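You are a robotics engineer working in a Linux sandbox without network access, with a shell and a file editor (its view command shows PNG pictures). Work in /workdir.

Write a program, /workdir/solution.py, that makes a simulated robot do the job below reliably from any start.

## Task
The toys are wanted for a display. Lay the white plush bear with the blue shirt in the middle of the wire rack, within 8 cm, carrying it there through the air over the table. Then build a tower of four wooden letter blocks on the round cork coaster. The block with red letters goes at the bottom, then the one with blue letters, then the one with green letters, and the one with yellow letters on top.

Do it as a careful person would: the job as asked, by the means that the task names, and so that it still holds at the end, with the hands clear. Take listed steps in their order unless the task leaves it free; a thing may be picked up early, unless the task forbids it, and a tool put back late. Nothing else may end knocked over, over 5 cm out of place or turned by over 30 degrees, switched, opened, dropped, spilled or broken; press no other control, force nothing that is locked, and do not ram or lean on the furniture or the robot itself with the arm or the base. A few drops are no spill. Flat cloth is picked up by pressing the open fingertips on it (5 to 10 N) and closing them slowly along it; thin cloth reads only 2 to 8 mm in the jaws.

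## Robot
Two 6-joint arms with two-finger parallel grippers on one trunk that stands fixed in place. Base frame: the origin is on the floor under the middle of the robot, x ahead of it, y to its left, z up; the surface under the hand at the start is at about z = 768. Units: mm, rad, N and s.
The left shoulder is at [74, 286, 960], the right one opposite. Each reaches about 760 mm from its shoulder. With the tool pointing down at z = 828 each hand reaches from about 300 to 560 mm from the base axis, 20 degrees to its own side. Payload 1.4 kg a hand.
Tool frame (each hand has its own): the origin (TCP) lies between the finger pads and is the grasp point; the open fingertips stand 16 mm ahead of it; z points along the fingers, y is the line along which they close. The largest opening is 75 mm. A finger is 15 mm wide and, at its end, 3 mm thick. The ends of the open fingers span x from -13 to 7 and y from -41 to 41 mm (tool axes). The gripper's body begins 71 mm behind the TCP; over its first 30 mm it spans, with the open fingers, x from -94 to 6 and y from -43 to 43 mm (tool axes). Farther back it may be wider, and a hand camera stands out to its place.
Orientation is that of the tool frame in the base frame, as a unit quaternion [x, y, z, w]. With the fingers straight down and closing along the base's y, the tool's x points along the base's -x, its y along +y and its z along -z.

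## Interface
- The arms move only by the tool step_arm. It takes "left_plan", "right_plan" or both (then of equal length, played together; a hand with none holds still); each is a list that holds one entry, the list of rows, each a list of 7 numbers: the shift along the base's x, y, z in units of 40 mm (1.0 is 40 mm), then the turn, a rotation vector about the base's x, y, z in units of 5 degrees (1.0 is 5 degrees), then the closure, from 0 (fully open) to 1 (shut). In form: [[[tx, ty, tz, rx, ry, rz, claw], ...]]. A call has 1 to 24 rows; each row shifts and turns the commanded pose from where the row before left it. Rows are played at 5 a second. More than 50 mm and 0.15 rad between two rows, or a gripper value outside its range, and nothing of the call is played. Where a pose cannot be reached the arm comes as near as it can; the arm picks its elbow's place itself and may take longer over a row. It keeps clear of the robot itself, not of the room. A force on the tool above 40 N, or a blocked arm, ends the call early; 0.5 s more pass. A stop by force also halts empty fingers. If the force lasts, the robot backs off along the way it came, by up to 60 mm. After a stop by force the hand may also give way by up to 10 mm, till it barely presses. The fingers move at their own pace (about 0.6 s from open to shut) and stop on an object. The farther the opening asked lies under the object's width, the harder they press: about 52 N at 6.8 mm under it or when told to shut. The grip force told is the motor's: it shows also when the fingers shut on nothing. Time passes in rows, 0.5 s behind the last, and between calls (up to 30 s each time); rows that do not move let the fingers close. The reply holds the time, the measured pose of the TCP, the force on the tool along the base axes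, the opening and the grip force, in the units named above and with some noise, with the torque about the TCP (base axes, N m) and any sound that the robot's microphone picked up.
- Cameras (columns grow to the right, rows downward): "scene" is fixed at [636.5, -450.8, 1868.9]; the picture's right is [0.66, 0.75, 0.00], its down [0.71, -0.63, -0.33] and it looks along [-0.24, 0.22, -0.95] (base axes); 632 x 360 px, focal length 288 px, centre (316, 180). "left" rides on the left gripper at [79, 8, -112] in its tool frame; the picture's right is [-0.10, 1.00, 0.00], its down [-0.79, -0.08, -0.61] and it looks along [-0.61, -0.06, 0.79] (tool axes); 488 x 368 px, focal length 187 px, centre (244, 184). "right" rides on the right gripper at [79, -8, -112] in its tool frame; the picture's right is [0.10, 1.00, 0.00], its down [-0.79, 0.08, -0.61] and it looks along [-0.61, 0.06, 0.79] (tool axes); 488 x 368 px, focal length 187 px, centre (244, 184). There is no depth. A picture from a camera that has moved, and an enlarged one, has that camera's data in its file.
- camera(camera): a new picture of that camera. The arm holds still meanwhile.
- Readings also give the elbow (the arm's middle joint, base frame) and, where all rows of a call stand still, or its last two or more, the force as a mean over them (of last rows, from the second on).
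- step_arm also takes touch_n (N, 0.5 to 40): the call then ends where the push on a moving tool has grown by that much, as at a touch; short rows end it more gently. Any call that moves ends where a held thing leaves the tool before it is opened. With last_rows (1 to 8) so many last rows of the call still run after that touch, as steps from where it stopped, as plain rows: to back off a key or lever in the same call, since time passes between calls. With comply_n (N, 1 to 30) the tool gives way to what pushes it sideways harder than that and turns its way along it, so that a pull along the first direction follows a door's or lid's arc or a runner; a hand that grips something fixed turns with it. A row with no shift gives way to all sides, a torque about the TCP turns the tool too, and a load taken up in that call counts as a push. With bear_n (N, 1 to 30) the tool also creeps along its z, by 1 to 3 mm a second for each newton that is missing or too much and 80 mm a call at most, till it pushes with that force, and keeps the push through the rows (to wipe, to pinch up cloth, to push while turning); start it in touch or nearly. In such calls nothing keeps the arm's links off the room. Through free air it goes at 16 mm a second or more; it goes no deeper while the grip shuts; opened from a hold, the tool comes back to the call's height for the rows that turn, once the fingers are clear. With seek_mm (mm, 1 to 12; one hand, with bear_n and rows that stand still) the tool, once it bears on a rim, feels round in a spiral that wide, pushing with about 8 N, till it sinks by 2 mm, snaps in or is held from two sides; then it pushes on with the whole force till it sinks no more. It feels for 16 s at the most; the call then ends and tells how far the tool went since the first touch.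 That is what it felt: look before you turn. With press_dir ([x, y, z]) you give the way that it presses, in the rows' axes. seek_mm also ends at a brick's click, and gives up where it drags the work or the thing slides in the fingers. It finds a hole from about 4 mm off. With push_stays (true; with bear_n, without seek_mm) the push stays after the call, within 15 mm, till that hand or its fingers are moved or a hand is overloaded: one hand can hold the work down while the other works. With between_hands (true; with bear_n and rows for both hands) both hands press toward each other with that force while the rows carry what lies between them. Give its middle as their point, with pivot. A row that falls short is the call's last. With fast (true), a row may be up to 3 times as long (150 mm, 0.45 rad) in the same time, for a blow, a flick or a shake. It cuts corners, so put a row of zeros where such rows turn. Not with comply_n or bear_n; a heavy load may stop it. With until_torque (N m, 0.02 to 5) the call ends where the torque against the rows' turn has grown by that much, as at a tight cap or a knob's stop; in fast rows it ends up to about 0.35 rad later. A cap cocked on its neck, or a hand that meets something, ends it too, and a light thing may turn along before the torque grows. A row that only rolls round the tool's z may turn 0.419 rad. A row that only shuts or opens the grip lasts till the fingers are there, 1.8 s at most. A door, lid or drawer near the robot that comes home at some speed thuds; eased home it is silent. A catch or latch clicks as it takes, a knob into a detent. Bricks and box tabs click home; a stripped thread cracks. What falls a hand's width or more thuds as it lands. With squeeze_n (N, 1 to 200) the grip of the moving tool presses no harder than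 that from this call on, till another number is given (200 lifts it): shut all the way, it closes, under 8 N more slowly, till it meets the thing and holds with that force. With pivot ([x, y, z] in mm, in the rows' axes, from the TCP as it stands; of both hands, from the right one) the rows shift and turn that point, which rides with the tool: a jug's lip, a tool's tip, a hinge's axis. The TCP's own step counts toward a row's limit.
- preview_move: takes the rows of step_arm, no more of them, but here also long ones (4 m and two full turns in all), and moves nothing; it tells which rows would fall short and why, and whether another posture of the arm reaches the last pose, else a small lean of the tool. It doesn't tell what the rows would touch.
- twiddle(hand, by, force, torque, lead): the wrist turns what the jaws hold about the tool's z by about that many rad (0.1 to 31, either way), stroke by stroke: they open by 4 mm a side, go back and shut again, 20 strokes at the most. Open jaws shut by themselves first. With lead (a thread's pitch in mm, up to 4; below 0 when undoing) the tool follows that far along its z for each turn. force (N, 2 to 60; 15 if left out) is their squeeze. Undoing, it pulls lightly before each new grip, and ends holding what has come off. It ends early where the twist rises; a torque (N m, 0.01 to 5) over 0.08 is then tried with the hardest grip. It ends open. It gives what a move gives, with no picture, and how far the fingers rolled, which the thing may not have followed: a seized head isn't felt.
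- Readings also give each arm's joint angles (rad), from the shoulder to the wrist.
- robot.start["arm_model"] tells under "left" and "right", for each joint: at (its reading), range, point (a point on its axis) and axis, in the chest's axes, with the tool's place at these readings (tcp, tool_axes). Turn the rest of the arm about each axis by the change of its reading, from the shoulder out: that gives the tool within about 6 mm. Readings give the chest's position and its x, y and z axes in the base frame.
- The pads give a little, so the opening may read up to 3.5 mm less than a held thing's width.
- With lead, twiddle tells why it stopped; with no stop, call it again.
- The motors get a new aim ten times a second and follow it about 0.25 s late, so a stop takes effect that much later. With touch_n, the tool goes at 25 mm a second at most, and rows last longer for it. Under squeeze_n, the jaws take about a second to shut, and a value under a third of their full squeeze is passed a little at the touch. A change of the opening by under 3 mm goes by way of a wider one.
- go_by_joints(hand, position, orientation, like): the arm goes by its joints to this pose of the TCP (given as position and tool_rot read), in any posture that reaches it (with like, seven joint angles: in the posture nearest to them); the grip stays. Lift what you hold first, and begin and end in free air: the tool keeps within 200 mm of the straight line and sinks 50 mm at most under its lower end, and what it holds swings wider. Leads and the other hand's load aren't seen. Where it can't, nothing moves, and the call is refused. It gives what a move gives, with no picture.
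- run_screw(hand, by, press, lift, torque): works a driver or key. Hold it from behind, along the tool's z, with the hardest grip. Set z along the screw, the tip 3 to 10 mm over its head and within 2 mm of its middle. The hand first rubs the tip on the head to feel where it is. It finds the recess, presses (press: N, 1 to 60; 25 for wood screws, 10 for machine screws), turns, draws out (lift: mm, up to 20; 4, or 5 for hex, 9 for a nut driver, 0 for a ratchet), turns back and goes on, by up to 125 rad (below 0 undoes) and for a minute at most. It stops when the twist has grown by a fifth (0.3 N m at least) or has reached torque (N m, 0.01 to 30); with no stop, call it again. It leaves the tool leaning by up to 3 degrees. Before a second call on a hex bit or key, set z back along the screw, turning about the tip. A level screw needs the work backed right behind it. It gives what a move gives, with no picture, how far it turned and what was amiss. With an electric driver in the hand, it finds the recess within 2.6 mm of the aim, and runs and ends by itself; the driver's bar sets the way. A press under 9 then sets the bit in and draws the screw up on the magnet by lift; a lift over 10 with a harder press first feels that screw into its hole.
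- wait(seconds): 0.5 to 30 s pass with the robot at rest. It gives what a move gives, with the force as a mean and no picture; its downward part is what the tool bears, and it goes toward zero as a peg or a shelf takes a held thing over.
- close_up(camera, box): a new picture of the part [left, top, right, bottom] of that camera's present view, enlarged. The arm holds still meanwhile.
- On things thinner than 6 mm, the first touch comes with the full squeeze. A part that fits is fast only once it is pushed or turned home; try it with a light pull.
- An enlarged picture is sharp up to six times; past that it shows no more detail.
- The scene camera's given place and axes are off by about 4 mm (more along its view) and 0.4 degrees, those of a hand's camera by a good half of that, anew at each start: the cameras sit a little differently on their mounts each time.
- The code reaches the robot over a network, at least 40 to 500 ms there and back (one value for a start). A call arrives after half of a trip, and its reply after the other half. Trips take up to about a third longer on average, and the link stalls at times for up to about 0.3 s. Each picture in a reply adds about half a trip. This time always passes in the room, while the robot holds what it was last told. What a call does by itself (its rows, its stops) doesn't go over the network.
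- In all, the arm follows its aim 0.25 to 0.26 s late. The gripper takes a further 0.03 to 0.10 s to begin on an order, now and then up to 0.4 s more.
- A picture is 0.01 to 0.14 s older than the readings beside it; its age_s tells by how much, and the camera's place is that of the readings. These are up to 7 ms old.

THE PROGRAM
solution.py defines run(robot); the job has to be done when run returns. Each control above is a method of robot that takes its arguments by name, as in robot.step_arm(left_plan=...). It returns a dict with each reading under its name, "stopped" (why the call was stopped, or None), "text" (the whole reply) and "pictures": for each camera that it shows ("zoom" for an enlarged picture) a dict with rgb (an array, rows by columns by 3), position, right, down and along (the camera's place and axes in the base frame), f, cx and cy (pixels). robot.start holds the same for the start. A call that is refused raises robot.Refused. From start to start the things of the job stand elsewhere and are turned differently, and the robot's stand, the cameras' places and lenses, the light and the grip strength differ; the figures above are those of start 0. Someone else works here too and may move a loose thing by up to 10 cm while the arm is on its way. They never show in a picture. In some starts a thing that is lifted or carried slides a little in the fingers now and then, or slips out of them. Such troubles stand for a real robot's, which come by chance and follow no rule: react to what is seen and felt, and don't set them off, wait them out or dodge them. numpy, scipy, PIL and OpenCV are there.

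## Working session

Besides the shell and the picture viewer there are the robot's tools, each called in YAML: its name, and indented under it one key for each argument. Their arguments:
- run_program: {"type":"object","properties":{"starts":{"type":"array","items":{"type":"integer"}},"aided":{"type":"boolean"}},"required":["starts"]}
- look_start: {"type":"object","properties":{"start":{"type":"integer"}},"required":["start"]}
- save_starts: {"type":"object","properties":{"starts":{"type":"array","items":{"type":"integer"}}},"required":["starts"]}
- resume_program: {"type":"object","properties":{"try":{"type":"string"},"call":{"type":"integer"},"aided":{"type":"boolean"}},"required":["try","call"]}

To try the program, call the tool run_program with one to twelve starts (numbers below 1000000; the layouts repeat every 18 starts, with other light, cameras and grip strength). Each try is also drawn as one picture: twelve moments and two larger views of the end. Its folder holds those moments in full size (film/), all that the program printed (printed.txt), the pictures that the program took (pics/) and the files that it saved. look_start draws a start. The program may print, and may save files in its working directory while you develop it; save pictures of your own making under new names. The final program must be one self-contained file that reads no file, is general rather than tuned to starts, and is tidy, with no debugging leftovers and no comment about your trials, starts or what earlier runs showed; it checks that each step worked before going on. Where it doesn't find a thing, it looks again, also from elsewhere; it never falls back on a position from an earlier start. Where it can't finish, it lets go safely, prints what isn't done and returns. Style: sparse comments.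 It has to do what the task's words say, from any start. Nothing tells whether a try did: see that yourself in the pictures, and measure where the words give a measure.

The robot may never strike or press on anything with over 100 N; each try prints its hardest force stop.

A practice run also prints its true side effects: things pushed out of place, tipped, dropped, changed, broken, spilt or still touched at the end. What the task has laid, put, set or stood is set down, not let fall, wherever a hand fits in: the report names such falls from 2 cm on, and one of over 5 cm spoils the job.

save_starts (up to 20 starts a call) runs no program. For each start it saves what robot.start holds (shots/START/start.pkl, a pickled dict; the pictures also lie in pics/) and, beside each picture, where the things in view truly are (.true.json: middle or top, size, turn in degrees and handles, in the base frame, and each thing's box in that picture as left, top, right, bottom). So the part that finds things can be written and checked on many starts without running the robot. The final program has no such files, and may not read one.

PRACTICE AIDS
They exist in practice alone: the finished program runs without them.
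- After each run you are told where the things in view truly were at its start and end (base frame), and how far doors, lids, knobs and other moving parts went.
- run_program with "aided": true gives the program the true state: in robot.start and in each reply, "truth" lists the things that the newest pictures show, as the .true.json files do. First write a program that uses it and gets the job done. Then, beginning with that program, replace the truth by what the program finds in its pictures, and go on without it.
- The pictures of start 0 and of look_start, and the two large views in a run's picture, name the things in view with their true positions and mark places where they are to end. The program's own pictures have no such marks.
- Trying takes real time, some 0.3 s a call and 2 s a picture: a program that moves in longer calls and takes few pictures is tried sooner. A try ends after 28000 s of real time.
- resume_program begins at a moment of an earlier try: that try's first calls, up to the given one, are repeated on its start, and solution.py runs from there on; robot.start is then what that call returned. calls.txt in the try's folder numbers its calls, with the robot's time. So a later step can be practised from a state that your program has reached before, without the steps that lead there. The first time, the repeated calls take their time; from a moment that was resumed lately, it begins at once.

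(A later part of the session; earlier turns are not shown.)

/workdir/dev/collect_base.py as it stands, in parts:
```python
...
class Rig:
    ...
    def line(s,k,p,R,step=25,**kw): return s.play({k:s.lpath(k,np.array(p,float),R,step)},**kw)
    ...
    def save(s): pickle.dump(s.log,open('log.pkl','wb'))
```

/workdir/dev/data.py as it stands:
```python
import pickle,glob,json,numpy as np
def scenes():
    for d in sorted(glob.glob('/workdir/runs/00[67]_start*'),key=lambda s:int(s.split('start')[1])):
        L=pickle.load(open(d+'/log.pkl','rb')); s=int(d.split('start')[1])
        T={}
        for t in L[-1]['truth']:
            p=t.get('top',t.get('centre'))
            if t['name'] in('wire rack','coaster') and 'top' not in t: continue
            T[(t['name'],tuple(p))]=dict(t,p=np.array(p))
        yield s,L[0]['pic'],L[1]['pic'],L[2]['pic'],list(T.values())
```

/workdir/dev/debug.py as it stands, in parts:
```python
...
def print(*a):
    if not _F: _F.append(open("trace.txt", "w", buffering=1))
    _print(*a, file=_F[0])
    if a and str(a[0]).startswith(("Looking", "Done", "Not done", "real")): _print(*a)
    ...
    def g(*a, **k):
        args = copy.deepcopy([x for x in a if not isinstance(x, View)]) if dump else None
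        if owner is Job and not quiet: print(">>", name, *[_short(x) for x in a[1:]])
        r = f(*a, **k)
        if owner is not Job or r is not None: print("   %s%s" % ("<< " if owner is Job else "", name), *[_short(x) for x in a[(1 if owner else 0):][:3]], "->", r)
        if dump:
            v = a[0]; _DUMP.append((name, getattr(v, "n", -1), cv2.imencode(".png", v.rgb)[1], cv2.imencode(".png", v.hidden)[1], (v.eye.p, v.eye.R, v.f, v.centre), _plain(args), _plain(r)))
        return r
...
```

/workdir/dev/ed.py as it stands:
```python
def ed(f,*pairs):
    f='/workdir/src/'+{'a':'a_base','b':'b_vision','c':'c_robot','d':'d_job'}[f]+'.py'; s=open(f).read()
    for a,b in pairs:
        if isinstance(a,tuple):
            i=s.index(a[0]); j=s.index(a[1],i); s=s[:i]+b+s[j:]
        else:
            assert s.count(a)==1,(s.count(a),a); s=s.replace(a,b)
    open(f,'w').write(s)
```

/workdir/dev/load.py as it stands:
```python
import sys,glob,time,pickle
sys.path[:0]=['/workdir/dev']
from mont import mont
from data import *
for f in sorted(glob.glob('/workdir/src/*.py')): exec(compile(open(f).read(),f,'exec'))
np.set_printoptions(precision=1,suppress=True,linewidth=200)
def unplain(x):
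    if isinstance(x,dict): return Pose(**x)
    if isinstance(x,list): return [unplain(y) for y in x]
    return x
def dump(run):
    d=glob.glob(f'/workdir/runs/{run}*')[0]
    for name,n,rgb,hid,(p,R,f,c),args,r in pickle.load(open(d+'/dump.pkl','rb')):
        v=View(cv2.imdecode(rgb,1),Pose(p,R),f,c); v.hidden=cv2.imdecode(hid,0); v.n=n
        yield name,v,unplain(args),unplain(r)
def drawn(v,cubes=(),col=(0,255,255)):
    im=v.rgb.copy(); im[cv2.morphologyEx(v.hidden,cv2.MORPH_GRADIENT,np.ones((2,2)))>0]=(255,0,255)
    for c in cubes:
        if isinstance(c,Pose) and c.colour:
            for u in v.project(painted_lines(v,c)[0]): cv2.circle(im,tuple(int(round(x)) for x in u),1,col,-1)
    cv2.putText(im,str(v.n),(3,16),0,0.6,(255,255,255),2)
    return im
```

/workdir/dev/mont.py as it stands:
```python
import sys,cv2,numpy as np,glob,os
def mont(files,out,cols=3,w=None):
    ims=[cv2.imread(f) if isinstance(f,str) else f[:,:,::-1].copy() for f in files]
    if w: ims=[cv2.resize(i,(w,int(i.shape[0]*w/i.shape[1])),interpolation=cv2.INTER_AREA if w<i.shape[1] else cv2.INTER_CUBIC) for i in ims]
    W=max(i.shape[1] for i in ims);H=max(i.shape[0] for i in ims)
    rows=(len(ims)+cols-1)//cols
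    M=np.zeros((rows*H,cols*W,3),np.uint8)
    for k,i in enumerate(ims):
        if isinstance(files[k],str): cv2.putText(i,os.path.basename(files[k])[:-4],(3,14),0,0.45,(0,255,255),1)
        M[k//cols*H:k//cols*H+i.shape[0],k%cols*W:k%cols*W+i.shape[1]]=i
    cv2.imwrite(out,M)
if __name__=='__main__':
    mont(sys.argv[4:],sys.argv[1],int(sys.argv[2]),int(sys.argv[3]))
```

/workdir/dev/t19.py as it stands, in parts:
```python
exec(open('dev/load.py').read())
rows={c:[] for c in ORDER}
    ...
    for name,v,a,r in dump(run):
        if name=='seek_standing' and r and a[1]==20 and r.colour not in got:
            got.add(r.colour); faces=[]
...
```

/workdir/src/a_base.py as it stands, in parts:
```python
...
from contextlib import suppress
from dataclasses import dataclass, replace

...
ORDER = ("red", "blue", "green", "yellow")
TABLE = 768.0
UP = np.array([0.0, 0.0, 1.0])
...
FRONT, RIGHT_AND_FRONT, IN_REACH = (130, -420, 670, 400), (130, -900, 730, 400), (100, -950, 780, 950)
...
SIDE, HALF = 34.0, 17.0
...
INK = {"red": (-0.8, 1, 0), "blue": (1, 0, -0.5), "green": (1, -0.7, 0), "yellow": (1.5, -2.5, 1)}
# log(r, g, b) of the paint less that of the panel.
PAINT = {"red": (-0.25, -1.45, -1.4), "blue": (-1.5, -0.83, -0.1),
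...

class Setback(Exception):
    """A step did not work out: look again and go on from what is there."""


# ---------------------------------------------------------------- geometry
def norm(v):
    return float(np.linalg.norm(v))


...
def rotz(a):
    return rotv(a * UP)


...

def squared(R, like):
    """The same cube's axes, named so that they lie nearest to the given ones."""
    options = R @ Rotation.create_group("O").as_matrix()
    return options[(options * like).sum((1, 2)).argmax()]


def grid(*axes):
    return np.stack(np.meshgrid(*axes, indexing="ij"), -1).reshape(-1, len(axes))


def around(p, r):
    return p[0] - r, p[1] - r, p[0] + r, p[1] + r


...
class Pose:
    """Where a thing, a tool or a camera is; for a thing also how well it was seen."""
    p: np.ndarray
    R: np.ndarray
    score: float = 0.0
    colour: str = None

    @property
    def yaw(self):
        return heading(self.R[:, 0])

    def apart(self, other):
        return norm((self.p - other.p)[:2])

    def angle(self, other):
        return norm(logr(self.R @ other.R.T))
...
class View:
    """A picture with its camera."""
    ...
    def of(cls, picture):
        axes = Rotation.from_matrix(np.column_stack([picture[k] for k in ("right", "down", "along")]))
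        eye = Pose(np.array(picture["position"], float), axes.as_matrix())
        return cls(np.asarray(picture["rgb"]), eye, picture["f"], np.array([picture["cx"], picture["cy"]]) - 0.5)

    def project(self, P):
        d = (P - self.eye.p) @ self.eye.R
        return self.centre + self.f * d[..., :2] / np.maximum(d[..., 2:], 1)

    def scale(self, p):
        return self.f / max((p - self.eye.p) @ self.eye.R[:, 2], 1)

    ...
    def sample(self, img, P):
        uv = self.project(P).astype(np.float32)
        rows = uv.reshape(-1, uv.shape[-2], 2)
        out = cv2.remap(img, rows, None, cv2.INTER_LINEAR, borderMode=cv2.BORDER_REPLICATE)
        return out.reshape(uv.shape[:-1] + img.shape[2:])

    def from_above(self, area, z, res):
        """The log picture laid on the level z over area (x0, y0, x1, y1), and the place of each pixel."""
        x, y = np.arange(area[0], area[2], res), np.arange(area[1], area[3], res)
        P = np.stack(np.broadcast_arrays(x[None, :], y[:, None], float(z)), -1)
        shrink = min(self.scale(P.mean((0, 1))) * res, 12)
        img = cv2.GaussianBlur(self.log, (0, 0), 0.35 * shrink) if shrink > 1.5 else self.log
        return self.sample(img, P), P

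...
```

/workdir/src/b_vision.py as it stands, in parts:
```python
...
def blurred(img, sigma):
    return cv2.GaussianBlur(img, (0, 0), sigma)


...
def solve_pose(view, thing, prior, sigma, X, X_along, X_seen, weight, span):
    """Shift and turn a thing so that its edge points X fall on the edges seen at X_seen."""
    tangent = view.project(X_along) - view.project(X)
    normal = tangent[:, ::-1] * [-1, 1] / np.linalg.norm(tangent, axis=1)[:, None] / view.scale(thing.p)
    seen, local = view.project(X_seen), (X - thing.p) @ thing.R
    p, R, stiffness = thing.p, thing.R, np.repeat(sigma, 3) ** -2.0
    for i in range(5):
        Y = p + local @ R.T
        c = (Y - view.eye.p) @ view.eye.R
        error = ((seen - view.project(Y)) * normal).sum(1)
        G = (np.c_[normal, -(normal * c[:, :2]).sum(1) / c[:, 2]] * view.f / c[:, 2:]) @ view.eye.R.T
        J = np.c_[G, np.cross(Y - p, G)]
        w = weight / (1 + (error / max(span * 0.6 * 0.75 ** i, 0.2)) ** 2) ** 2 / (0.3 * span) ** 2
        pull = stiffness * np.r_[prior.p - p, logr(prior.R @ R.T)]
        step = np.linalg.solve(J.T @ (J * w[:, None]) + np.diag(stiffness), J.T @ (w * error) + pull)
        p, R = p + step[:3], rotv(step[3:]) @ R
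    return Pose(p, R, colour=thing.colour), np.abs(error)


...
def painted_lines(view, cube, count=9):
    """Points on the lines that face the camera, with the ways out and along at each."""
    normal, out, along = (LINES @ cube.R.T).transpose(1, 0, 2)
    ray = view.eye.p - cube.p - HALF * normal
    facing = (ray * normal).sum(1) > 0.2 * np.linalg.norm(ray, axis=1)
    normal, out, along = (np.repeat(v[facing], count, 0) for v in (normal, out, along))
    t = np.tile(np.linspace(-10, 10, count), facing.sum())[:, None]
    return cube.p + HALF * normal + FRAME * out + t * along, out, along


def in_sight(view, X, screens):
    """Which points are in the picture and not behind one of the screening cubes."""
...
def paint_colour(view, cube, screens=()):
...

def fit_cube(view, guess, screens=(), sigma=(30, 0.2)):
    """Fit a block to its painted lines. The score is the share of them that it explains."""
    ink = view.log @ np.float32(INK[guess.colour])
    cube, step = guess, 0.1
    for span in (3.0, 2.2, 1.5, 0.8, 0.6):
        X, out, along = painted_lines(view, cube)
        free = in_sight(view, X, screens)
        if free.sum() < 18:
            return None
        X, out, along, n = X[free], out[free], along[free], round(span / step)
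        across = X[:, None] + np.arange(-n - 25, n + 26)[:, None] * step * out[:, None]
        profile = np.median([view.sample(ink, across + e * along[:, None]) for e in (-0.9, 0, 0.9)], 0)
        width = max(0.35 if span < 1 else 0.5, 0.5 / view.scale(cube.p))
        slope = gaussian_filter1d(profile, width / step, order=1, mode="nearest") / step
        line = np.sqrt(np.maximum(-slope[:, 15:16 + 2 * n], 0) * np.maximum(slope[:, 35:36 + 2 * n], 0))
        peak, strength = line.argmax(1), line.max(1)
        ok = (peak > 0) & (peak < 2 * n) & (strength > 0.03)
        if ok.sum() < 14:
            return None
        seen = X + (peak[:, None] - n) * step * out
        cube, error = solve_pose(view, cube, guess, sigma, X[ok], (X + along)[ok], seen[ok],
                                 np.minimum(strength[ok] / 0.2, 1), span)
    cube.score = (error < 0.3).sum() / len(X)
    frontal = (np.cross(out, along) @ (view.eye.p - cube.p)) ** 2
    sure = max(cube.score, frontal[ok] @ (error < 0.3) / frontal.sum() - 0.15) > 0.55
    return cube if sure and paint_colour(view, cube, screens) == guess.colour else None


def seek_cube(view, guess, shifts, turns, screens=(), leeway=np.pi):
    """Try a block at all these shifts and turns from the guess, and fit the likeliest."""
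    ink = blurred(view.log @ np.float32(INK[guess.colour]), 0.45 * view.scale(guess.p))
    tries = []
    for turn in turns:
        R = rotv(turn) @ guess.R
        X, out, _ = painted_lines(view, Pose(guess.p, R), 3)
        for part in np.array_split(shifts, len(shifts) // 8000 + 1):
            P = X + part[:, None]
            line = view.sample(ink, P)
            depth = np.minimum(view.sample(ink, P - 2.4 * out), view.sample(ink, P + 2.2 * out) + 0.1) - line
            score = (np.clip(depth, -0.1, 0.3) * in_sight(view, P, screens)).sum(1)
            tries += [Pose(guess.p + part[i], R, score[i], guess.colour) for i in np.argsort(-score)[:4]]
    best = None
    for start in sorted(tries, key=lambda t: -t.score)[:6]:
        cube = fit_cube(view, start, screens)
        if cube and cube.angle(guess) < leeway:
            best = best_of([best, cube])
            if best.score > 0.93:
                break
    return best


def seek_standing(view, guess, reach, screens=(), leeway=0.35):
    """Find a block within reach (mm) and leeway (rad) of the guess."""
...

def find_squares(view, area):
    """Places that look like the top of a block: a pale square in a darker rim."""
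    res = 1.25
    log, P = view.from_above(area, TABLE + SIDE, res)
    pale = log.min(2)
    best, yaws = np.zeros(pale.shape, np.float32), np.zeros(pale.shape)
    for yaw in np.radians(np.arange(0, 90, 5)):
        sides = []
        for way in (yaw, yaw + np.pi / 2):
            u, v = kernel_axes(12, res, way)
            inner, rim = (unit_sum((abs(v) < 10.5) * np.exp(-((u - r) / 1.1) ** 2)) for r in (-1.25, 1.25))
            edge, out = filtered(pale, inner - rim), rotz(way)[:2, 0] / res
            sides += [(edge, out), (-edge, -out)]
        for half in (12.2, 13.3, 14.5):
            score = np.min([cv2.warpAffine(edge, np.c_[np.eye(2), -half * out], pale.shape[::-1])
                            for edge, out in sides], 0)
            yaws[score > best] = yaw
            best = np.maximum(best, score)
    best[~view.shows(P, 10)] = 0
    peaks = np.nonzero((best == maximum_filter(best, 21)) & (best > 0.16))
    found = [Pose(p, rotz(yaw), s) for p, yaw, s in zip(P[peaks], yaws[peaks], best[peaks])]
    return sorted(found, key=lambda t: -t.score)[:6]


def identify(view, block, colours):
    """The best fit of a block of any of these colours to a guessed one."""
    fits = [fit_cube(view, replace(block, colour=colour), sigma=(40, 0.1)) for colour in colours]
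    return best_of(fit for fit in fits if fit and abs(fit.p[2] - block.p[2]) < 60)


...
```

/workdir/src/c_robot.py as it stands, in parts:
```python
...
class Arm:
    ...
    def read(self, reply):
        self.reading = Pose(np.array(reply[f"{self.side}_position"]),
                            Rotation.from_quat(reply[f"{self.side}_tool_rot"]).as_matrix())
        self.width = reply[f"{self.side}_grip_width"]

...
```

View /workdir/tmp/m.png

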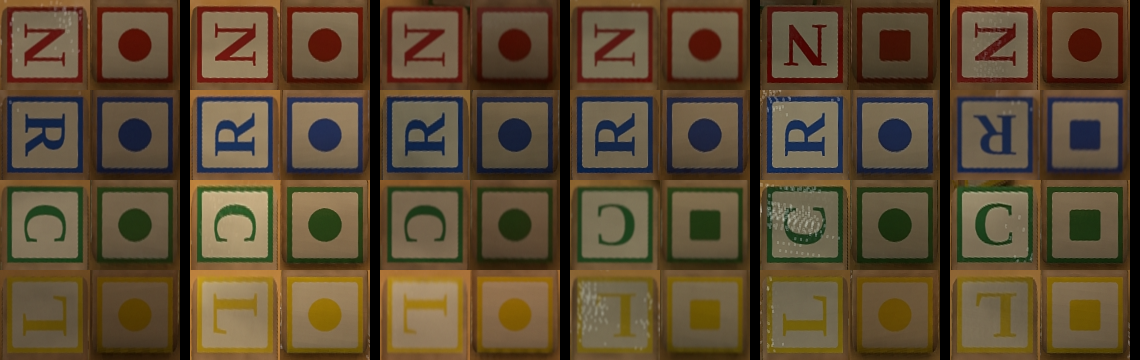

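```bash
cd /workdir; cp -r src src_018; python3 - <<'E'
exec(open('/workdir/dev/ed.py').read())
ed('a',
 ("from dataclasses import dataclass, replace","from dataclasses import dataclass, field, replace"),
 ('''    """Where a thing, a tool or a camera is; for a thing also how well it was seen."""''',
  '''    """Where a thing, a tool or a camera is; for a thing also how well it was seen."""'''),
 ("    colour: str = None\n","    colour: str = None\n    plain: np.ndarray = field(default_factory=lambda: -UP)  # the way a block's unpainted face looks, zero if unknown\n"),
 ('''def squared(R, like):
    """The same cube's axes, named so that they lie nearest to the given ones."""
    options = R @ Rotation.create_group("O").as_matrix()
''','''def cube_frames(R):
    return R @ Rotation.create_group("O").as_matrix()


def squared(R, like):
    """The same cube's axes, named so that they lie nearest to the given ones."""
    options = cube_frames(R)
'''))
ed('b',
 ("return Pose(p, R, colour=thing.colour), np.abs(error)","return replace(thing, p=p, R=R), np.abs(error)"),
 ("    facing = (ray * normal).sum(1) > 0.2 * np.linalg.norm(ray, axis=1)\n","    facing = ((ray * normal).sum(1) > 0.2 * np.linalg.norm(ray, axis=1)) & (normal @ cube.plain < 0.7)\n"),
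 ("        X, out, _ = painted_lines(view, Pose(guess.p, R), 3)\n","        X, out, _ = painted_lines(view, replace(guess, R=R), 3)\n        if not len(X):\n            continue\n"),
 ("tries += [Pose(guess.p + part[i], R, score[i], guess.colour) for i in np.argsort(-score)[:4]]","tries += [replace(guess, p=guess.p + part[i], R=R, score=score[i]) for i in np.argsort(-score)[:4]]"),
 ('''def find_squares(view, area):''','''def plain_way(view, cube):
    """The way a block's plain face looks, if that face or the letter opposite it is in the view."""
    ink = blurred(view.log @ np.float32(INK[cube.colour]), 0.6 * view.scale(cube.p))
    square = grid(*[np.linspace(-10, 10, 21)] * 2)
    for R in sorted(cube_frames(cube.R), key=lambda R: -R[2, 2]):
        middle = cube.p + HALF * R[:, 2]
        if R[:, 2] @ (view.eye.p - middle) > 0.35 * norm(view.eye.p - middle):
            face = view.sample(ink, middle + square @ R[:, :2].T).reshape(21, 21)
            if face.std() < 0.05:
                return R[:, 2]
            if (face - np.rot90(face)).std() > 0.7 * face.std():
                return -R[:, 2]
    return np.zeros(3)


def seek_tumbled(view, guess, reach, screens, leeway):
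    """Find a block that may lie on any of its faces."""
    fits = [seek_standing(view, replace(guess, plain=way), reach, screens, leeway) for way in (*guess.R.T, *-guess.R.T)]
    best = max(filter(None, fits), key=lambda fit: fit.score ** 2 * len(painted_lines(view, fit)[0]), default=None)
    return best and replace(best, plain=plain_way(view, best))


def find_squares(view, area):'''))
E
cat > dev/t20.py <<'E'
exec(open('dev/load.py').read())
out=[]
def stats(view,cube):
    ink = blurred(view.log @ np.float32(INK[cube.colour]), 0.6 * view.scale(cube.p))
    square = grid(*[np.linspace(-10, 10, 21)] * 2); seen=[]
    for R in sorted(cube_frames(cube.R), key=lambda R: -R[2, 2]):
        middle = cube.p + HALF * R[:, 2]; c=R[:, 2] @ (view.eye.p - middle)/norm(view.eye.p - middle)
        if c>0.35 and not any(R[:,2]@s>0.9 for s in seen):
            seen.append(R[:,2]); face = view.sample(ink, middle + square @ R[:, :2].T).reshape(21, 21)
            yield R[2,2]>0.7, face.std(), (face - np.rot90(face)).std()/face.std(), c
for d in sorted(glob.glob('runs/018_*')+glob.glob('runs/014_*')):
    for name,v,a,r in dump(d[5:]):
        if name=='seek_standing' and r and a[1]==50:
            for s in stats(v,r): out.append((ORDER.index(r.colour),*s))
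out=np.array(out,float); np.set_printoptions(precision=2)
for c in range(4):
    for top in (1,0):
        o=out[(out[:,0]==c)&(out[:,1]==top)]
        print(ORDER[c],'top' if top else 'side',len(o),'std',np.percentile(o[:,2],[0,10,50,100]),'asym',np.percentile(o[:,3],[0,10,50,90,100]))
import json
from PIL import Image
for n in (305,306):
    f=glob.glob(f'runs/017_start112/pics/{n}_*.png')[0]; j=json.load(open(f[:-4]+'.json')); j['rgb']=np.array(Image.open(f).convert('RGB')); v=View.of(j)
    t=time.time(); r=seek_tumbled(v,Pose(np.array([362,-163,785.]),rotz(np.radians(58)),colour='blue'),50,(),0.35)
    print(r,time.time()-t)
    if r:
        for c in ORDER: print(c,np.array(list(stats(v,replace(r,colour=c)))).round(2).tolist())
E
python3 dev/t20.py
```

```text
red top 31 std [0.22 0.25 0.29 0.37] asym [1.16 1.2  1.23 1.26 1.28]
red side 26 std [0.17 0.24 0.31 0.36] asym [0.06 0.08 0.15 0.28 0.29]
blue top 28 std [0.34 0.36 0.38 0.44] asym [0.99 1.02 1.03 1.04 1.05]
blue side 29 std [0.21 0.25 0.32 0.4 ] asym [0.13 0.17 0.26 0.35 0.39]
green top 25 std [0.16 0.17 0.19 0.23] asym [1.07 1.1  1.13 1.17 1.18]
green side 25 std [0.16 0.17 0.21 0.26] asym [0.12 0.14 0.19 0.27 0.31]
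yellow top 24 std [0.14 0.2  0.25 0.32] asym [1.32 1.32 1.33 1.36 1.39]
yellow side 22 std [0.28 0.32 0.4  0.48] asym [0.08 0.1  0.13 0.22 0.26]
Pose(p=array([ 369.24, -154.74,  791.46]), R=array([[ 0.5 , -0.86, -0.01],
       [ 0.86,  0.5 , -0.01],
       [ 0.01, -0.01,  1.  ]]), score=np.float64(0.5538461538461539), colour='blue', plain=array([-0.01, -0.01,  1.  ])) 2.6632096767425537
red [[1.0, 0.01, 1.27, 0.63], [0.0, 0.02, 0.83, 0.37], [0.0, 0.02, 1.02, 0.6]]
blue [[1.0, 0.0, 1.23, 0.63], [0.0, 0.22, 0.44, 0.37], [0.0, 0.35, 0.19, 0.6]]
green [[1.0, 0.0, 1.5, 0.63], [0.0, 0.1, 0.5, 0.37], [0.0, 0.18, 0.22, 0.6]]
yellow [[1.0, 0.01, 1.43, 0.63], [0.0, 0.1, 0.34, 0.37], [0.0, 0.11, 0.16, 0.6]]
None 3.638986349105835
```

```bash
cd /workdir; cat > dev/t21.py <<'E'
exec(open('dev/load.py').read())
import json
from PIL import Image
def pic(run,n):
    f=glob.glob(f'runs/{run}/pics/{n}_*.png')[0]; j=json.load(open(f[:-4]+'.json')); j['rgb']=np.array(Image.open(f).convert('RGB')); return View.of(j)
ims=[]
for n in (305,306):
    v=pic('017_start112',n); v.n=n; g=Pose(np.array([362,-163,785.]),rotz(np.radians(58)),colour='blue')
    for way in (*g.R.T,*-g.R.T):
        r=seek_standing(v,replace(g,plain=way),50,(),0.35); print(n,way,r and (r.p,round(r.score,2),len(painted_lines(v,r)[0])))
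        if r and way[2]>0.5: ims.append(drawn(v,[r]))
src=open('src/b_vision.py').read(); src=src[src.index('def find_squares'):src.index('def identify')]
for halves in ('(12.2, 13.3, 14.5)','(12.2, 13.3, 14.5, 16.5)','(15.5,)','(16.5,)','(17.5,)'):
    exec(src.replace('(12.2, 13.3, 14.5)',halves).replace('best > 0.16','best > 0.04'))
    for n in (240,276):
        print(halves,n,[(s.p[:2].round().tolist(),round(float(s.score),2)) for s in find_squares(pic('017_start112',n),FRONT)])
v=pic('017_start112',240); log,P=v.from_above(around([358,-168],50),TABLE+SIDE,0.25); 
for img in (log.min(2),log[...,2]-log[...,0]): ims.append(np.dstack([np.clip((img-np.median(img))*300+128,0,255).astype(np.uint8)]*3))
mont(ims,'tmp/m.png',3,400)
E
python3 dev/t21.py
```

```text
305 [0.5 0.8 0. ] (array([ 369.2, -154.7,  791.5]), np.float64(0.55), 72)
305 [-0.8  0.5  0. ] None
305 [0. 0. 1.] None
305 [-0.5 -0.8 -0. ] None
305 [ 0.8 -0.5 -0. ] None
305 [-0. -0. -1.] None
306 [0.5 0.8 0. ] None
306 [-0.8  0.5  0. ] None
306 [0. 0. 1.] None
306 [-0.5 -0.8 -0. ] None
306 [ 0.8 -0.5 -0. ] None
306 [-0. -0. -1.] None
(12.2, 13.3, 14.5) 240 [([308.0, -72.0], 0.76), ([395.0, 52.0], 0.69), ([486.0, -89.0], 0.47), ([351.0, -81.0], 0.1), ([329.0, -62.0], 0.1), ([296.0, -106.0], 0.1)]
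(12.2, 13.3, 14.5) 276 [([308.0, -72.0], 0.76), ([395.0, 52.0], 0.69), ([486.0, -89.0], 0.47), ([351.0, -81.0], 0.11), ([296.0, -106.0], 0.1), ([315.0, -50.0], 0.1)]
(12.2, 13.3, 14.5, 16.5) 240 [([308.0, -72.0], 0.76), ([395.0, 52.0], 0.69), ([486.0, -89.0], 0.47), ([360.0, -170.0], 0.17), ([351.0, -81.0], 0.1), ([329.0, -62.0], 0.1)]
(12.2, 13.3, 14.5, 16.5) 276 [([308.0, -72.0], 0.76), ([395.0, 52.0], 0.69), ([486.0, -89.0], 0.47), ([360.0, -170.0], 0.17), ([351.0, -81.0], 0.11), ([296.0, -106.0], 0.1)]
(15.5,) 240 [([395.0, 50.0], 0.36), ([486.0, -89.0], 0.21), ([308.0, -72.0], 0.19), ([361.0, -170.0], 0.18), ([355.0, -82.0], 0.09), ([306.0, -106.0], 0.09)]
(15.5,) 276 [([395.0, 50.0], 0.36), ([486.0, -89.0], 0.2), ([308.0, -72.0], 0.19), ([361.0, -170.0], 0.18), ([355.0, -82.0], 0.1), ([329.0, -118.0], 0.09)]
(16.5,) 240 [([398.0, 48.0], 0.23), ([488.0, -94.0], 0.19), ([360.0, -170.0], 0.17), ([308.0, -78.0], 0.14), ([334.0, -109.0], 0.09), ([295.0, -108.0], 0.09)]
(16.5,) 276 [([398.0, 48.0], 0.22), ([488.0, -94.0], 0.2), ([360.0, -170.0], 0.17), ([308.0, -78.0], 0.13), ([295.0, -108.0], 0.1), ([334.0, -109.0], 0.09)]
(17.5,) 240 [([396.0, 48.0], 0.2), ([486.0, -92.0], 0.18), ([334.0, -109.0], 0.13), ([308.0, -76.0], 0.12), ([364.0, -171.0], 0.12), ([289.0, -68.0], 0.11)]
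(17.5,) 276 [([396.0, 48.0], 0.2), ([486.0, -92.0], 0.18), ([334.0, -109.0], 0.13), ([289.0, -68.0], 0.12), ([364.0, -171.0], 0.11), ([308.0, -76.0], 0.11)]
```

View /workdir/tmp/m.png

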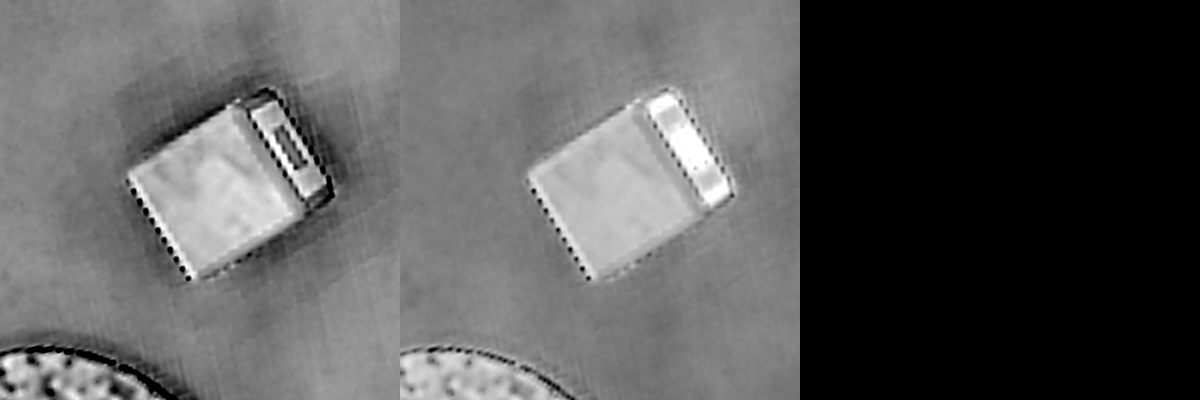

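```bash
cd /workdir; cat > dev/t22.py <<'E'
exec(open('dev/t21.py').read().split('ims=[]')[0])
src=open('src/b_vision.py').read(); src=src[src.index('def fit_cube'):src.index('def seek_cube')]
exec(src.replace("    return cube if sure","    print('  fit',cube.p,round(cube.score,2),ok.sum(),len(X),sure,paint_colour(view,cube,screens)); FITS.append(cube)\n    return cube if sure"))
ims=[]
for n in (305,306):
    FITS=[]
    v=pic('017_start112',n); v.n=n; g=Pose(np.array([362,-163,785.]),rotz(np.radians(58)),colour='blue',plain=UP)
    print(seek_standing(v,g,50,(),0.35))
    c=Pose(np.array([369.2, -154.7,  791.5]),rotz(np.radians(60)),colour='blue',plain=UP); fit_cube(v,c)
    for f in (FITS[0],FITS[-1]):
        u=v.project(f.p); k=150/(35*v.scale(f.p)); w=View(cv2.warpAffine(v.rgb,np.array([[k,0,150-u[0]*k],[0,k,150-u[1]*k]]),(300,300),flags=cv2.INTER_CUBIC),v.eye,v.f*k,(v.centre-u)*k+150); w.n=n
        ims.append(drawn(w,[f]))
mont(ims,'tmp/m.png',4,300)
E
python3 dev/t22.py
```

```text
  fit [ 369.  -154.3  791.9] 0.97 70 72 True green
  fit [ 369.1 -154.4  791.7] 0.97 70 72 True green
  fit [ 369.1 -154.5  791.7] 0.97 70 72 True green
  fit [ 369.  -154.3  791.9] 0.97 70 72 True green
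  fit [ 369.  -154.3  791.9] 0.97 70 72 True green
  fit [ 369.1 -154.3  791.9] 0.97 70 72 True green
None
  fit [ 369.1 -154.4  791.8] 0.97 70 72 True green
  fit [ 369.6 -155.4  790.8] 0.74 53 72 True green
  fit [ 369.6 -155.4  790.8] 0.72 52 72 True green
  fit [ 369.5 -155.2  791.1] 0.74 53 72 True green
  fit [ 369.7 -155.6  790.6] 0.74 53 72 True green
  fit [ 369.6 -155.3  790.9] 0.74 53 72 True green
  fit [ 369.6 -155.3  791. ] 0.72 52 72 True green
None
  fit [ 369.5 -155.1  791.1] 0.74 53 72 True green
```

View /workdir/tmp/m.png

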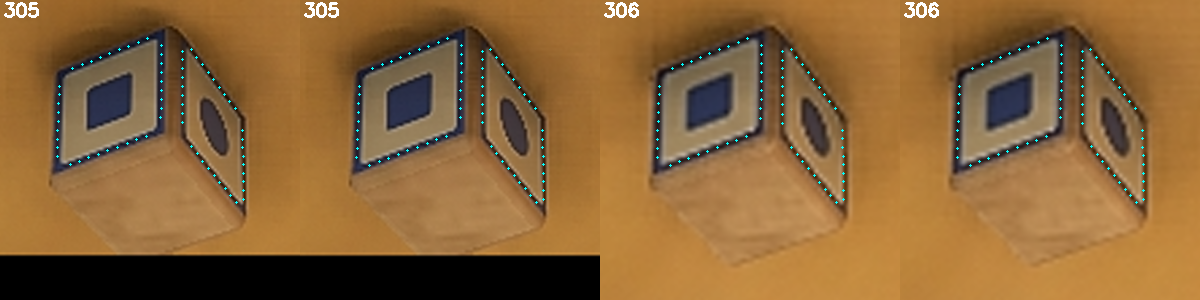

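```bash
cd /workdir; cat > dev/t23.py <<'E'
exec(open('dev/t21.py').read().split('ims=[]')[0])
out=[]
def faces(v,c,screens=()):
    X,o,al=painted_lines(v,c); free=in_sight(v,X,screens); N=np.cross(o,al); ax=np.abs(N@c.R).argmax(1)
    d=v.sample(v.log,X)-v.sample(v.log,X-2.6*o)
    for a in set(ax):
        m=(ax==a)&free
        if m.sum()>=8:
            ray=(v.eye.p-c.p)/norm(v.eye.p-c.p); yield (ORDER.index(c.colour),abs(c.R[2,a])>0.7,abs(ray@c.R[:,a]),v.scale(c.p),*np.median(d[m],0))
for d in sorted(glob.glob('runs/018_*')+glob.glob('runs/014_*')+glob.glob('runs/012_*')):
    for name,v,a,r in dump(d[5:]):
        if name in('seek_standing','identify') and r: out+=faces(v,r,a[2] if name!='identify' and len(a)>2 else ())
        elif name=='seek_standing':
            pc=paint_colour; paint_colour=lambda view,cube,screens=():cube.colour
            r=seek_standing(v,*a); paint_colour=pc
            if r and r.score>0.7:
                print(d[5:],v.n,r.colour,round(r.score,2),r.p-a[0].p,pc(v,r),np.round(list(faces(v,r)),2).tolist())
for n in (305,306):
    v=pic('017_start112',n); c=Pose(np.array([369.2, -154.4,  791.7]),rotz(np.radians(60)),colour='blue',plain=UP)
    pc=paint_colour; paint_colour=lambda view,cube,screens=():cube.colour; c=fit_cube(v,c); paint_colour=pc
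    f=list(faces(v,c)); print(np.round(f,2).tolist()); out+=f
np.save('tmp/paints.npy',np.array(out,float))
E
python3 dev/t23.py; cat > dev/t24.py <<'E'
import numpy as np,cv2
o=np.load('tmp/paints.npy'); im=np.full((600,1200,3),255,np.uint8); col=[(0,0,255),(255,0,0),(0,160,0),(0,190,220)]
for c,top,cos,sc,r,g,b in o:
    v=np.array([r,g,b]); v/=np.linalg.norm(v); x=(v[2]-v[1])/2**.5; y=(2*v[0]-v[1]-v[2])/6**.5
    cv2.circle(im,(int(300+300*x+(0 if cos>0.5 else 600)),int(300-300*y)),2,col[int(c)],-1 if top else 1)
cv2.line(im,(600,0),(600,600),(0,0,0)); [cv2.drawMarker(im,(x,300),(0,0,0)) for x in (300,900)]
cv2.imwrite('tmp/m.png',im)
E
python3 dev/t24.py
```

```text
012_start53 17 blue 1.0 [-7.2  1.7 -2.4] None [[1.0, 0.0, 0.45, 1.93, -0.59, -0.63, -0.42], [1.0, 0.0, 0.64, 1.93, -0.74, -0.72, -0.35], [1.0, 1.0, 0.63, 1.93, -0.99, -0.92, -0.41]]
012_start53 41 blue 1.0 [-9.9 -5.  -2.1] None [[1.0, 0.0, 0.48, 1.97, -0.62, -0.65, -0.4], [1.0, 0.0, 0.6, 1.97, -0.71, -0.68, -0.38], [1.0, 1.0, 0.65, 1.97, -0.97, -0.91, -0.4]]
012_start53 65 blue 1.0 [-11.4  -0.8  -3.1] None [[1.0, 0.0, 0.49, 1.97, -0.68, -0.68, -0.4], [1.0, 0.0, 0.63, 1.97, -0.75, -0.74, -0.39], [1.0, 1.0, 0.6, 1.97, -0.91, -0.9, -0.43]]
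012_start53 89 blue 1.0 [-3.8 -6.  -0.2] None [[1.0, 0.0, 0.47, 1.97, -0.63, -0.66, -0.4], [1.0, 0.0, 0.59, 1.97, -0.68, -0.69, -0.37], [1.0, 1.0, 0.66, 1.97, -1.0, -0.92, -0.4]]
012_start53 113 blue 1.0 [-5.9 -1.6  0.1] None [[1.0, 0.0, 0.47, 1.96, -0.58, -0.6, -0.38], [1.0, 0.0, 0.59, 1.96, -0.69, -0.69, -0.38], [1.0, 1.0, 0.66, 1.96, -0.99, -0.92, -0.41]]
012_start53 137 blue 1.0 [-3.6 -4.2  0.1] None [[1.0, 0.0, 0.48, 1.97, -0.63, -0.65, -0.4], [1.0, 0.0, 0.58, 1.97, -0.66, -0.68, -0.38], [1.0, 1.0, 0.66, 1.97, -1.0, -0.91, -0.39]]
012_start53 160 blue 1.0 [-5.1 -1.1 -1.7] None [[1.0, 0.0, 0.49, 1.97, -0.66, -0.67, -0.4], [1.0, 0.0, 0.61, 1.97, -0.73, -0.71, -0.36], [1.0, 1.0, 0.63, 1.97, -0.96, -0.93, -0.41]]
012_start59 16 blue 0.95 [-1.5  1.1 15. ] None [[1.0, 0.0, 0.3, 2.07, -0.25, -0.31, -0.29], [1.0, 0.0, 0.62, 2.07, -0.62, -0.61, -0.3], [1.0, 1.0, 0.72, 2.07, -0.89, -0.82, -0.31]]
014_start55 17 blue 1.0 [-20.7   1.6 -13.7] None [[1.0, 0.0, 0.57, 2.03, -0.74, -0.75, -0.38], [1.0, 0.0, 0.54, 2.03, -0.66, -0.68, -0.39], [1.0, 1.0, 0.62, 2.03, -0.94, -0.9, -0.41]]
014_start55 39 blue 1.0 [-1.7 -7.2 -0.7] None [[1.0, 0.0, 0.57, 2.05, -0.76, -0.76, -0.37], [1.0, 0.0, 0.53, 2.05, -0.65, -0.66, -0.39], [1.0, 1.0, 0.63, 2.05, -0.97, -0.92, -0.4]]
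014_start55 61 blue 1.0 [-1.8 -6.2 -2. ] None [[1.0, 0.0, 0.58, 2.04, -0.75, -0.76, -0.38], [1.0, 0.0, 0.54, 2.04, -0.65, -0.66, -0.39], [1.0, 1.0, 0.62, 2.04, -0.96, -0.91, -0.41]]
014_start55 83 blue 1.0 [-5.2 -9.3  2. ] None [[1.0, 0.0, 0.5, 2.06, -0.64, -0.68, -0.38], [1.0, 0.0, 0.41, 2.06, -0.43, -0.5, -0.39], [1.0, 1.0, 0.76, 2.06, -1.13, -0.93, -0.32]]
014_start70 17 blue 1.0 [-16.  -11.2  -1. ] None [[1.0, 0.0, 0.48, 2.13, -0.67, -0.69, -0.38], [1.0, 0.0, 0.54, 2.13, -0.67, -0.66, -0.34], [1.0, 1.0, 0.69, 2.13, -1.13, -0.95, -0.36]]
014_start71 19 blue 1.0 [-9.5 -3.7 -7.6] None [[1.0, 0.0, 0.45, 1.93, -0.6, -0.64, -0.44], [1.0, 0.0, 0.62, 1.93, -0.76, -0.74, -0.39], [1.0, 1.0, 0.64, 1.93, -1.08, -0.98, -0.45]]
014_start77 16 blue 0.92 [14.1 -9.  21.3] None [[1.0, 0.0, 0.35, 2.1, -0.3, -0.33, -0.26], [1.0, 0.0, 0.6, 2.1, -0.54, -0.54, -0.27], [1.0, 1.0, 0.72, 2.1, -0.82, -0.78, -0.3]]
018_start124 17 blue 0.98 [-10.6  -5.3  -6.6] None [[1.0, 0.0, 0.5, 2.09, -0.69, -0.68, -0.37], [1.0, 0.0, 0.58, 2.09, -0.73, -0.7, -0.33], [1.0, 1.0, 0.64, 2.09, -1.07, -0.94, -0.38]]
[[1.0, 0.0, 0.41, 1.59, -0.67, -0.75, -0.72], [1.0, 0.0, 0.63, 1.59, -0.97, -0.89, -0.42]]
[[1.0, 0.0, 0.41, 1.01, -0.47, -0.6, -0.7], [1.0, 0.0, 0.63, 1.01, -0.9, -0.98, -0.78]]
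```

View /workdir/tmp/m.png

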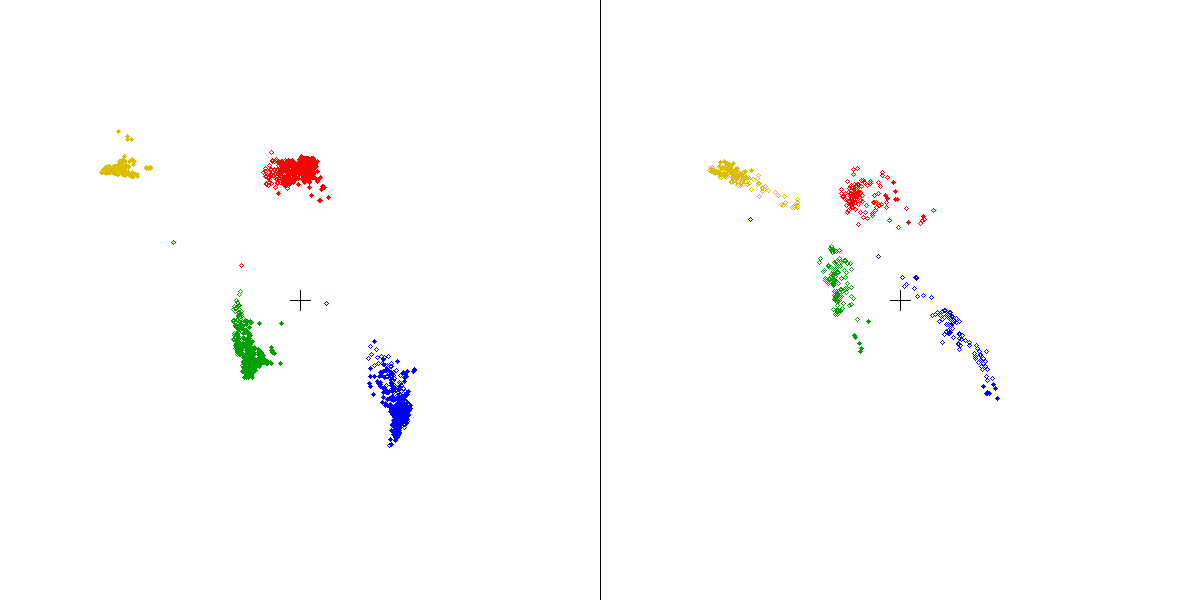

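```bash
cd /workdir; cat > dev/t25.py <<'E'
import numpy as np
np.set_printoptions(precision=3,suppress=True)
o=np.load('tmp/paints.npy'); V=o[:,4:]/np.linalg.norm(o[:,4:],axis=1)[:,None]
old=np.array([(-0.25,-1.45,-1.4),(-1.5,-0.83,-0.1),(-1.2,-0.52,-0.92),(-0.01,-0.1,-1.25)])
new=np.array([(np.median(V[(o[:,0]==c)&(o[:,2]>0.5)],0)+np.median(V[(o[:,0]==c)&(o[:,2]<=0.5)],0))/2 for c in range(4)]); print(new)
for P in (old,new,np.array([(-0.15,-0.68,-0.72),(-0.7,-0.63,-0.32),(-0.64,-0.37,-0.67),(-0.04,-0.13,-0.99)])):
    L=V@(P/np.linalg.norm(P,axis=1)[:,None]).T
    for c in range(4):
        m=o[:,0]==c; print(c,m.sum(),'wrong',(L[m].argmax(1)!=c).sum(),'low',(L[m,c]<0.93).sum(),np.percentile(L[m,c],[0,1,5,50]))
    print()
E
python3 dev/t25.py
```

```text
[[-0.208 -0.637 -0.74 ]
 [-0.728 -0.616 -0.256]
 [-0.608 -0.398 -0.672]
 [-0.047 -0.15  -0.986]]
0 639 wrong 2 low 2 [-0.698  0.968  0.972  0.998]
1 649 wrong 63 low 68 [0.391 0.798 0.887 0.988]
2 681 wrong 10 low 17 [0.909 0.916 0.94  0.996]
3 759 wrong 6 low 8 [0.911 0.93  0.982 0.999]

0 639 wrong 2 low 1 [-0.706  0.982  0.99   0.996]
1 649 wrong 12 low 8 [0.577 0.928 0.971 0.985]
2 681 wrong 0 low 0 [0.971 0.975 0.982 0.992]
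3 759 wrong 7 low 0 [0.941 0.956 0.993 0.998]

0 639 wrong 2 low 2 [-0.694  0.976  0.982  0.999]
1 649 wrong 5 low 2 [0.63  0.948 0.953 0.974]
2 681 wrong 0 low 0 [0.961 0.966 0.98  0.994]
3 759 wrong 6 low 0 [0.934 0.95  0.991 0.999]
```

```bash
cd /workdir; python3 - <<'E'
exec(open('/workdir/dev/ed.py').read())
ed('a',(('# log(r, g, b) of the paint less','\n\n\nclass Setback'),'''# The way in which log(r, g, b) changes from the panel to the paint.
PAINT = {"red": (-0.15, -0.68, -0.72), "blue": (-0.7, -0.63, -0.32),
         "green": (-0.64, -0.37, -0.67), "yellow": (-0.04, -0.13, -0.99)}'''))
E
cat dev/ed.py; sed -n 28,42p src/a_base.py; cat > dev/t26.py <<'E'
exec(open('dev/load.py').read())
n=0
for d in sorted(glob.glob('runs/018_*')+glob.glob('runs/014_*')):
    for name,v,a,r in dump(d[5:]):
        if name=='identify':
            q=identify(v,*a); n+=1
            if (q and q.colour)!=(r and r.colour): print(d[5:],v.n,a[0].p,r and r.colour,'->',q and (q.colour,round(q.score,2),q.p))
print(n)
E
time python3 dev/t26.py
```

```text
def ed(f,*pairs):
    f='/workdir/src/'+{'a':'a_base','b':'b_vision','c':'c_robot','d':'d_job'}[f]+'.py'; s=open(f).read()
    for a,b in pairs:
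        if isinstance(a,tuple):
            i=s.index(a[0]); j=s.index(a[1],i); s=s[:i]+b+s[j:]
        else:
            assert s.count(a)==1,(s.count(a),a); s=s.replace(a,b)
    open(f,'w').write(s)
SHIRT = ((22, 0, 0, 27), (34, 0, 0, 26), (22, 30, -2, 16), (22, -30, -2, 16), (32, 46, -4, 14), (32, -46, -4, 14))
FUR = ((-36, 0, 6, 38), (54, 0, -6, 21), (74, 14, -8, 14), (74, -14, -8, 14))

# Weights on log(r, g, b) under which a block's paint is darker than its panel and its wood.
INK = {"red": (-0.8, 1, 0), "blue": (1, 0, -0.5), "green": (1, -0.7, 0), "yellow": (1.5, -2.5, 1)}
# The way in which log(r, g, b) changes from the panel to the paint.
PAINT = {"red": (-0.15, -0.68, -0.72), "blue": (-0.7, -0.63, -0.32),
         "green": (-0.64, -0.37, -0.67), "yellow": (-0.04, -0.13, -0.99)}


class Setback(Exception):
    """A step did not work out: look again and go on from what is there."""


# ---------------------------------------------------------------- geometry
014_start64 174 [243.5 -89.7 825. ] None -> ('blue', np.float64(0.83), array([247. , -91.5, 834.4]))
774
real	1m19.191s
user	1m15.390s
sys	0m3.917s
```

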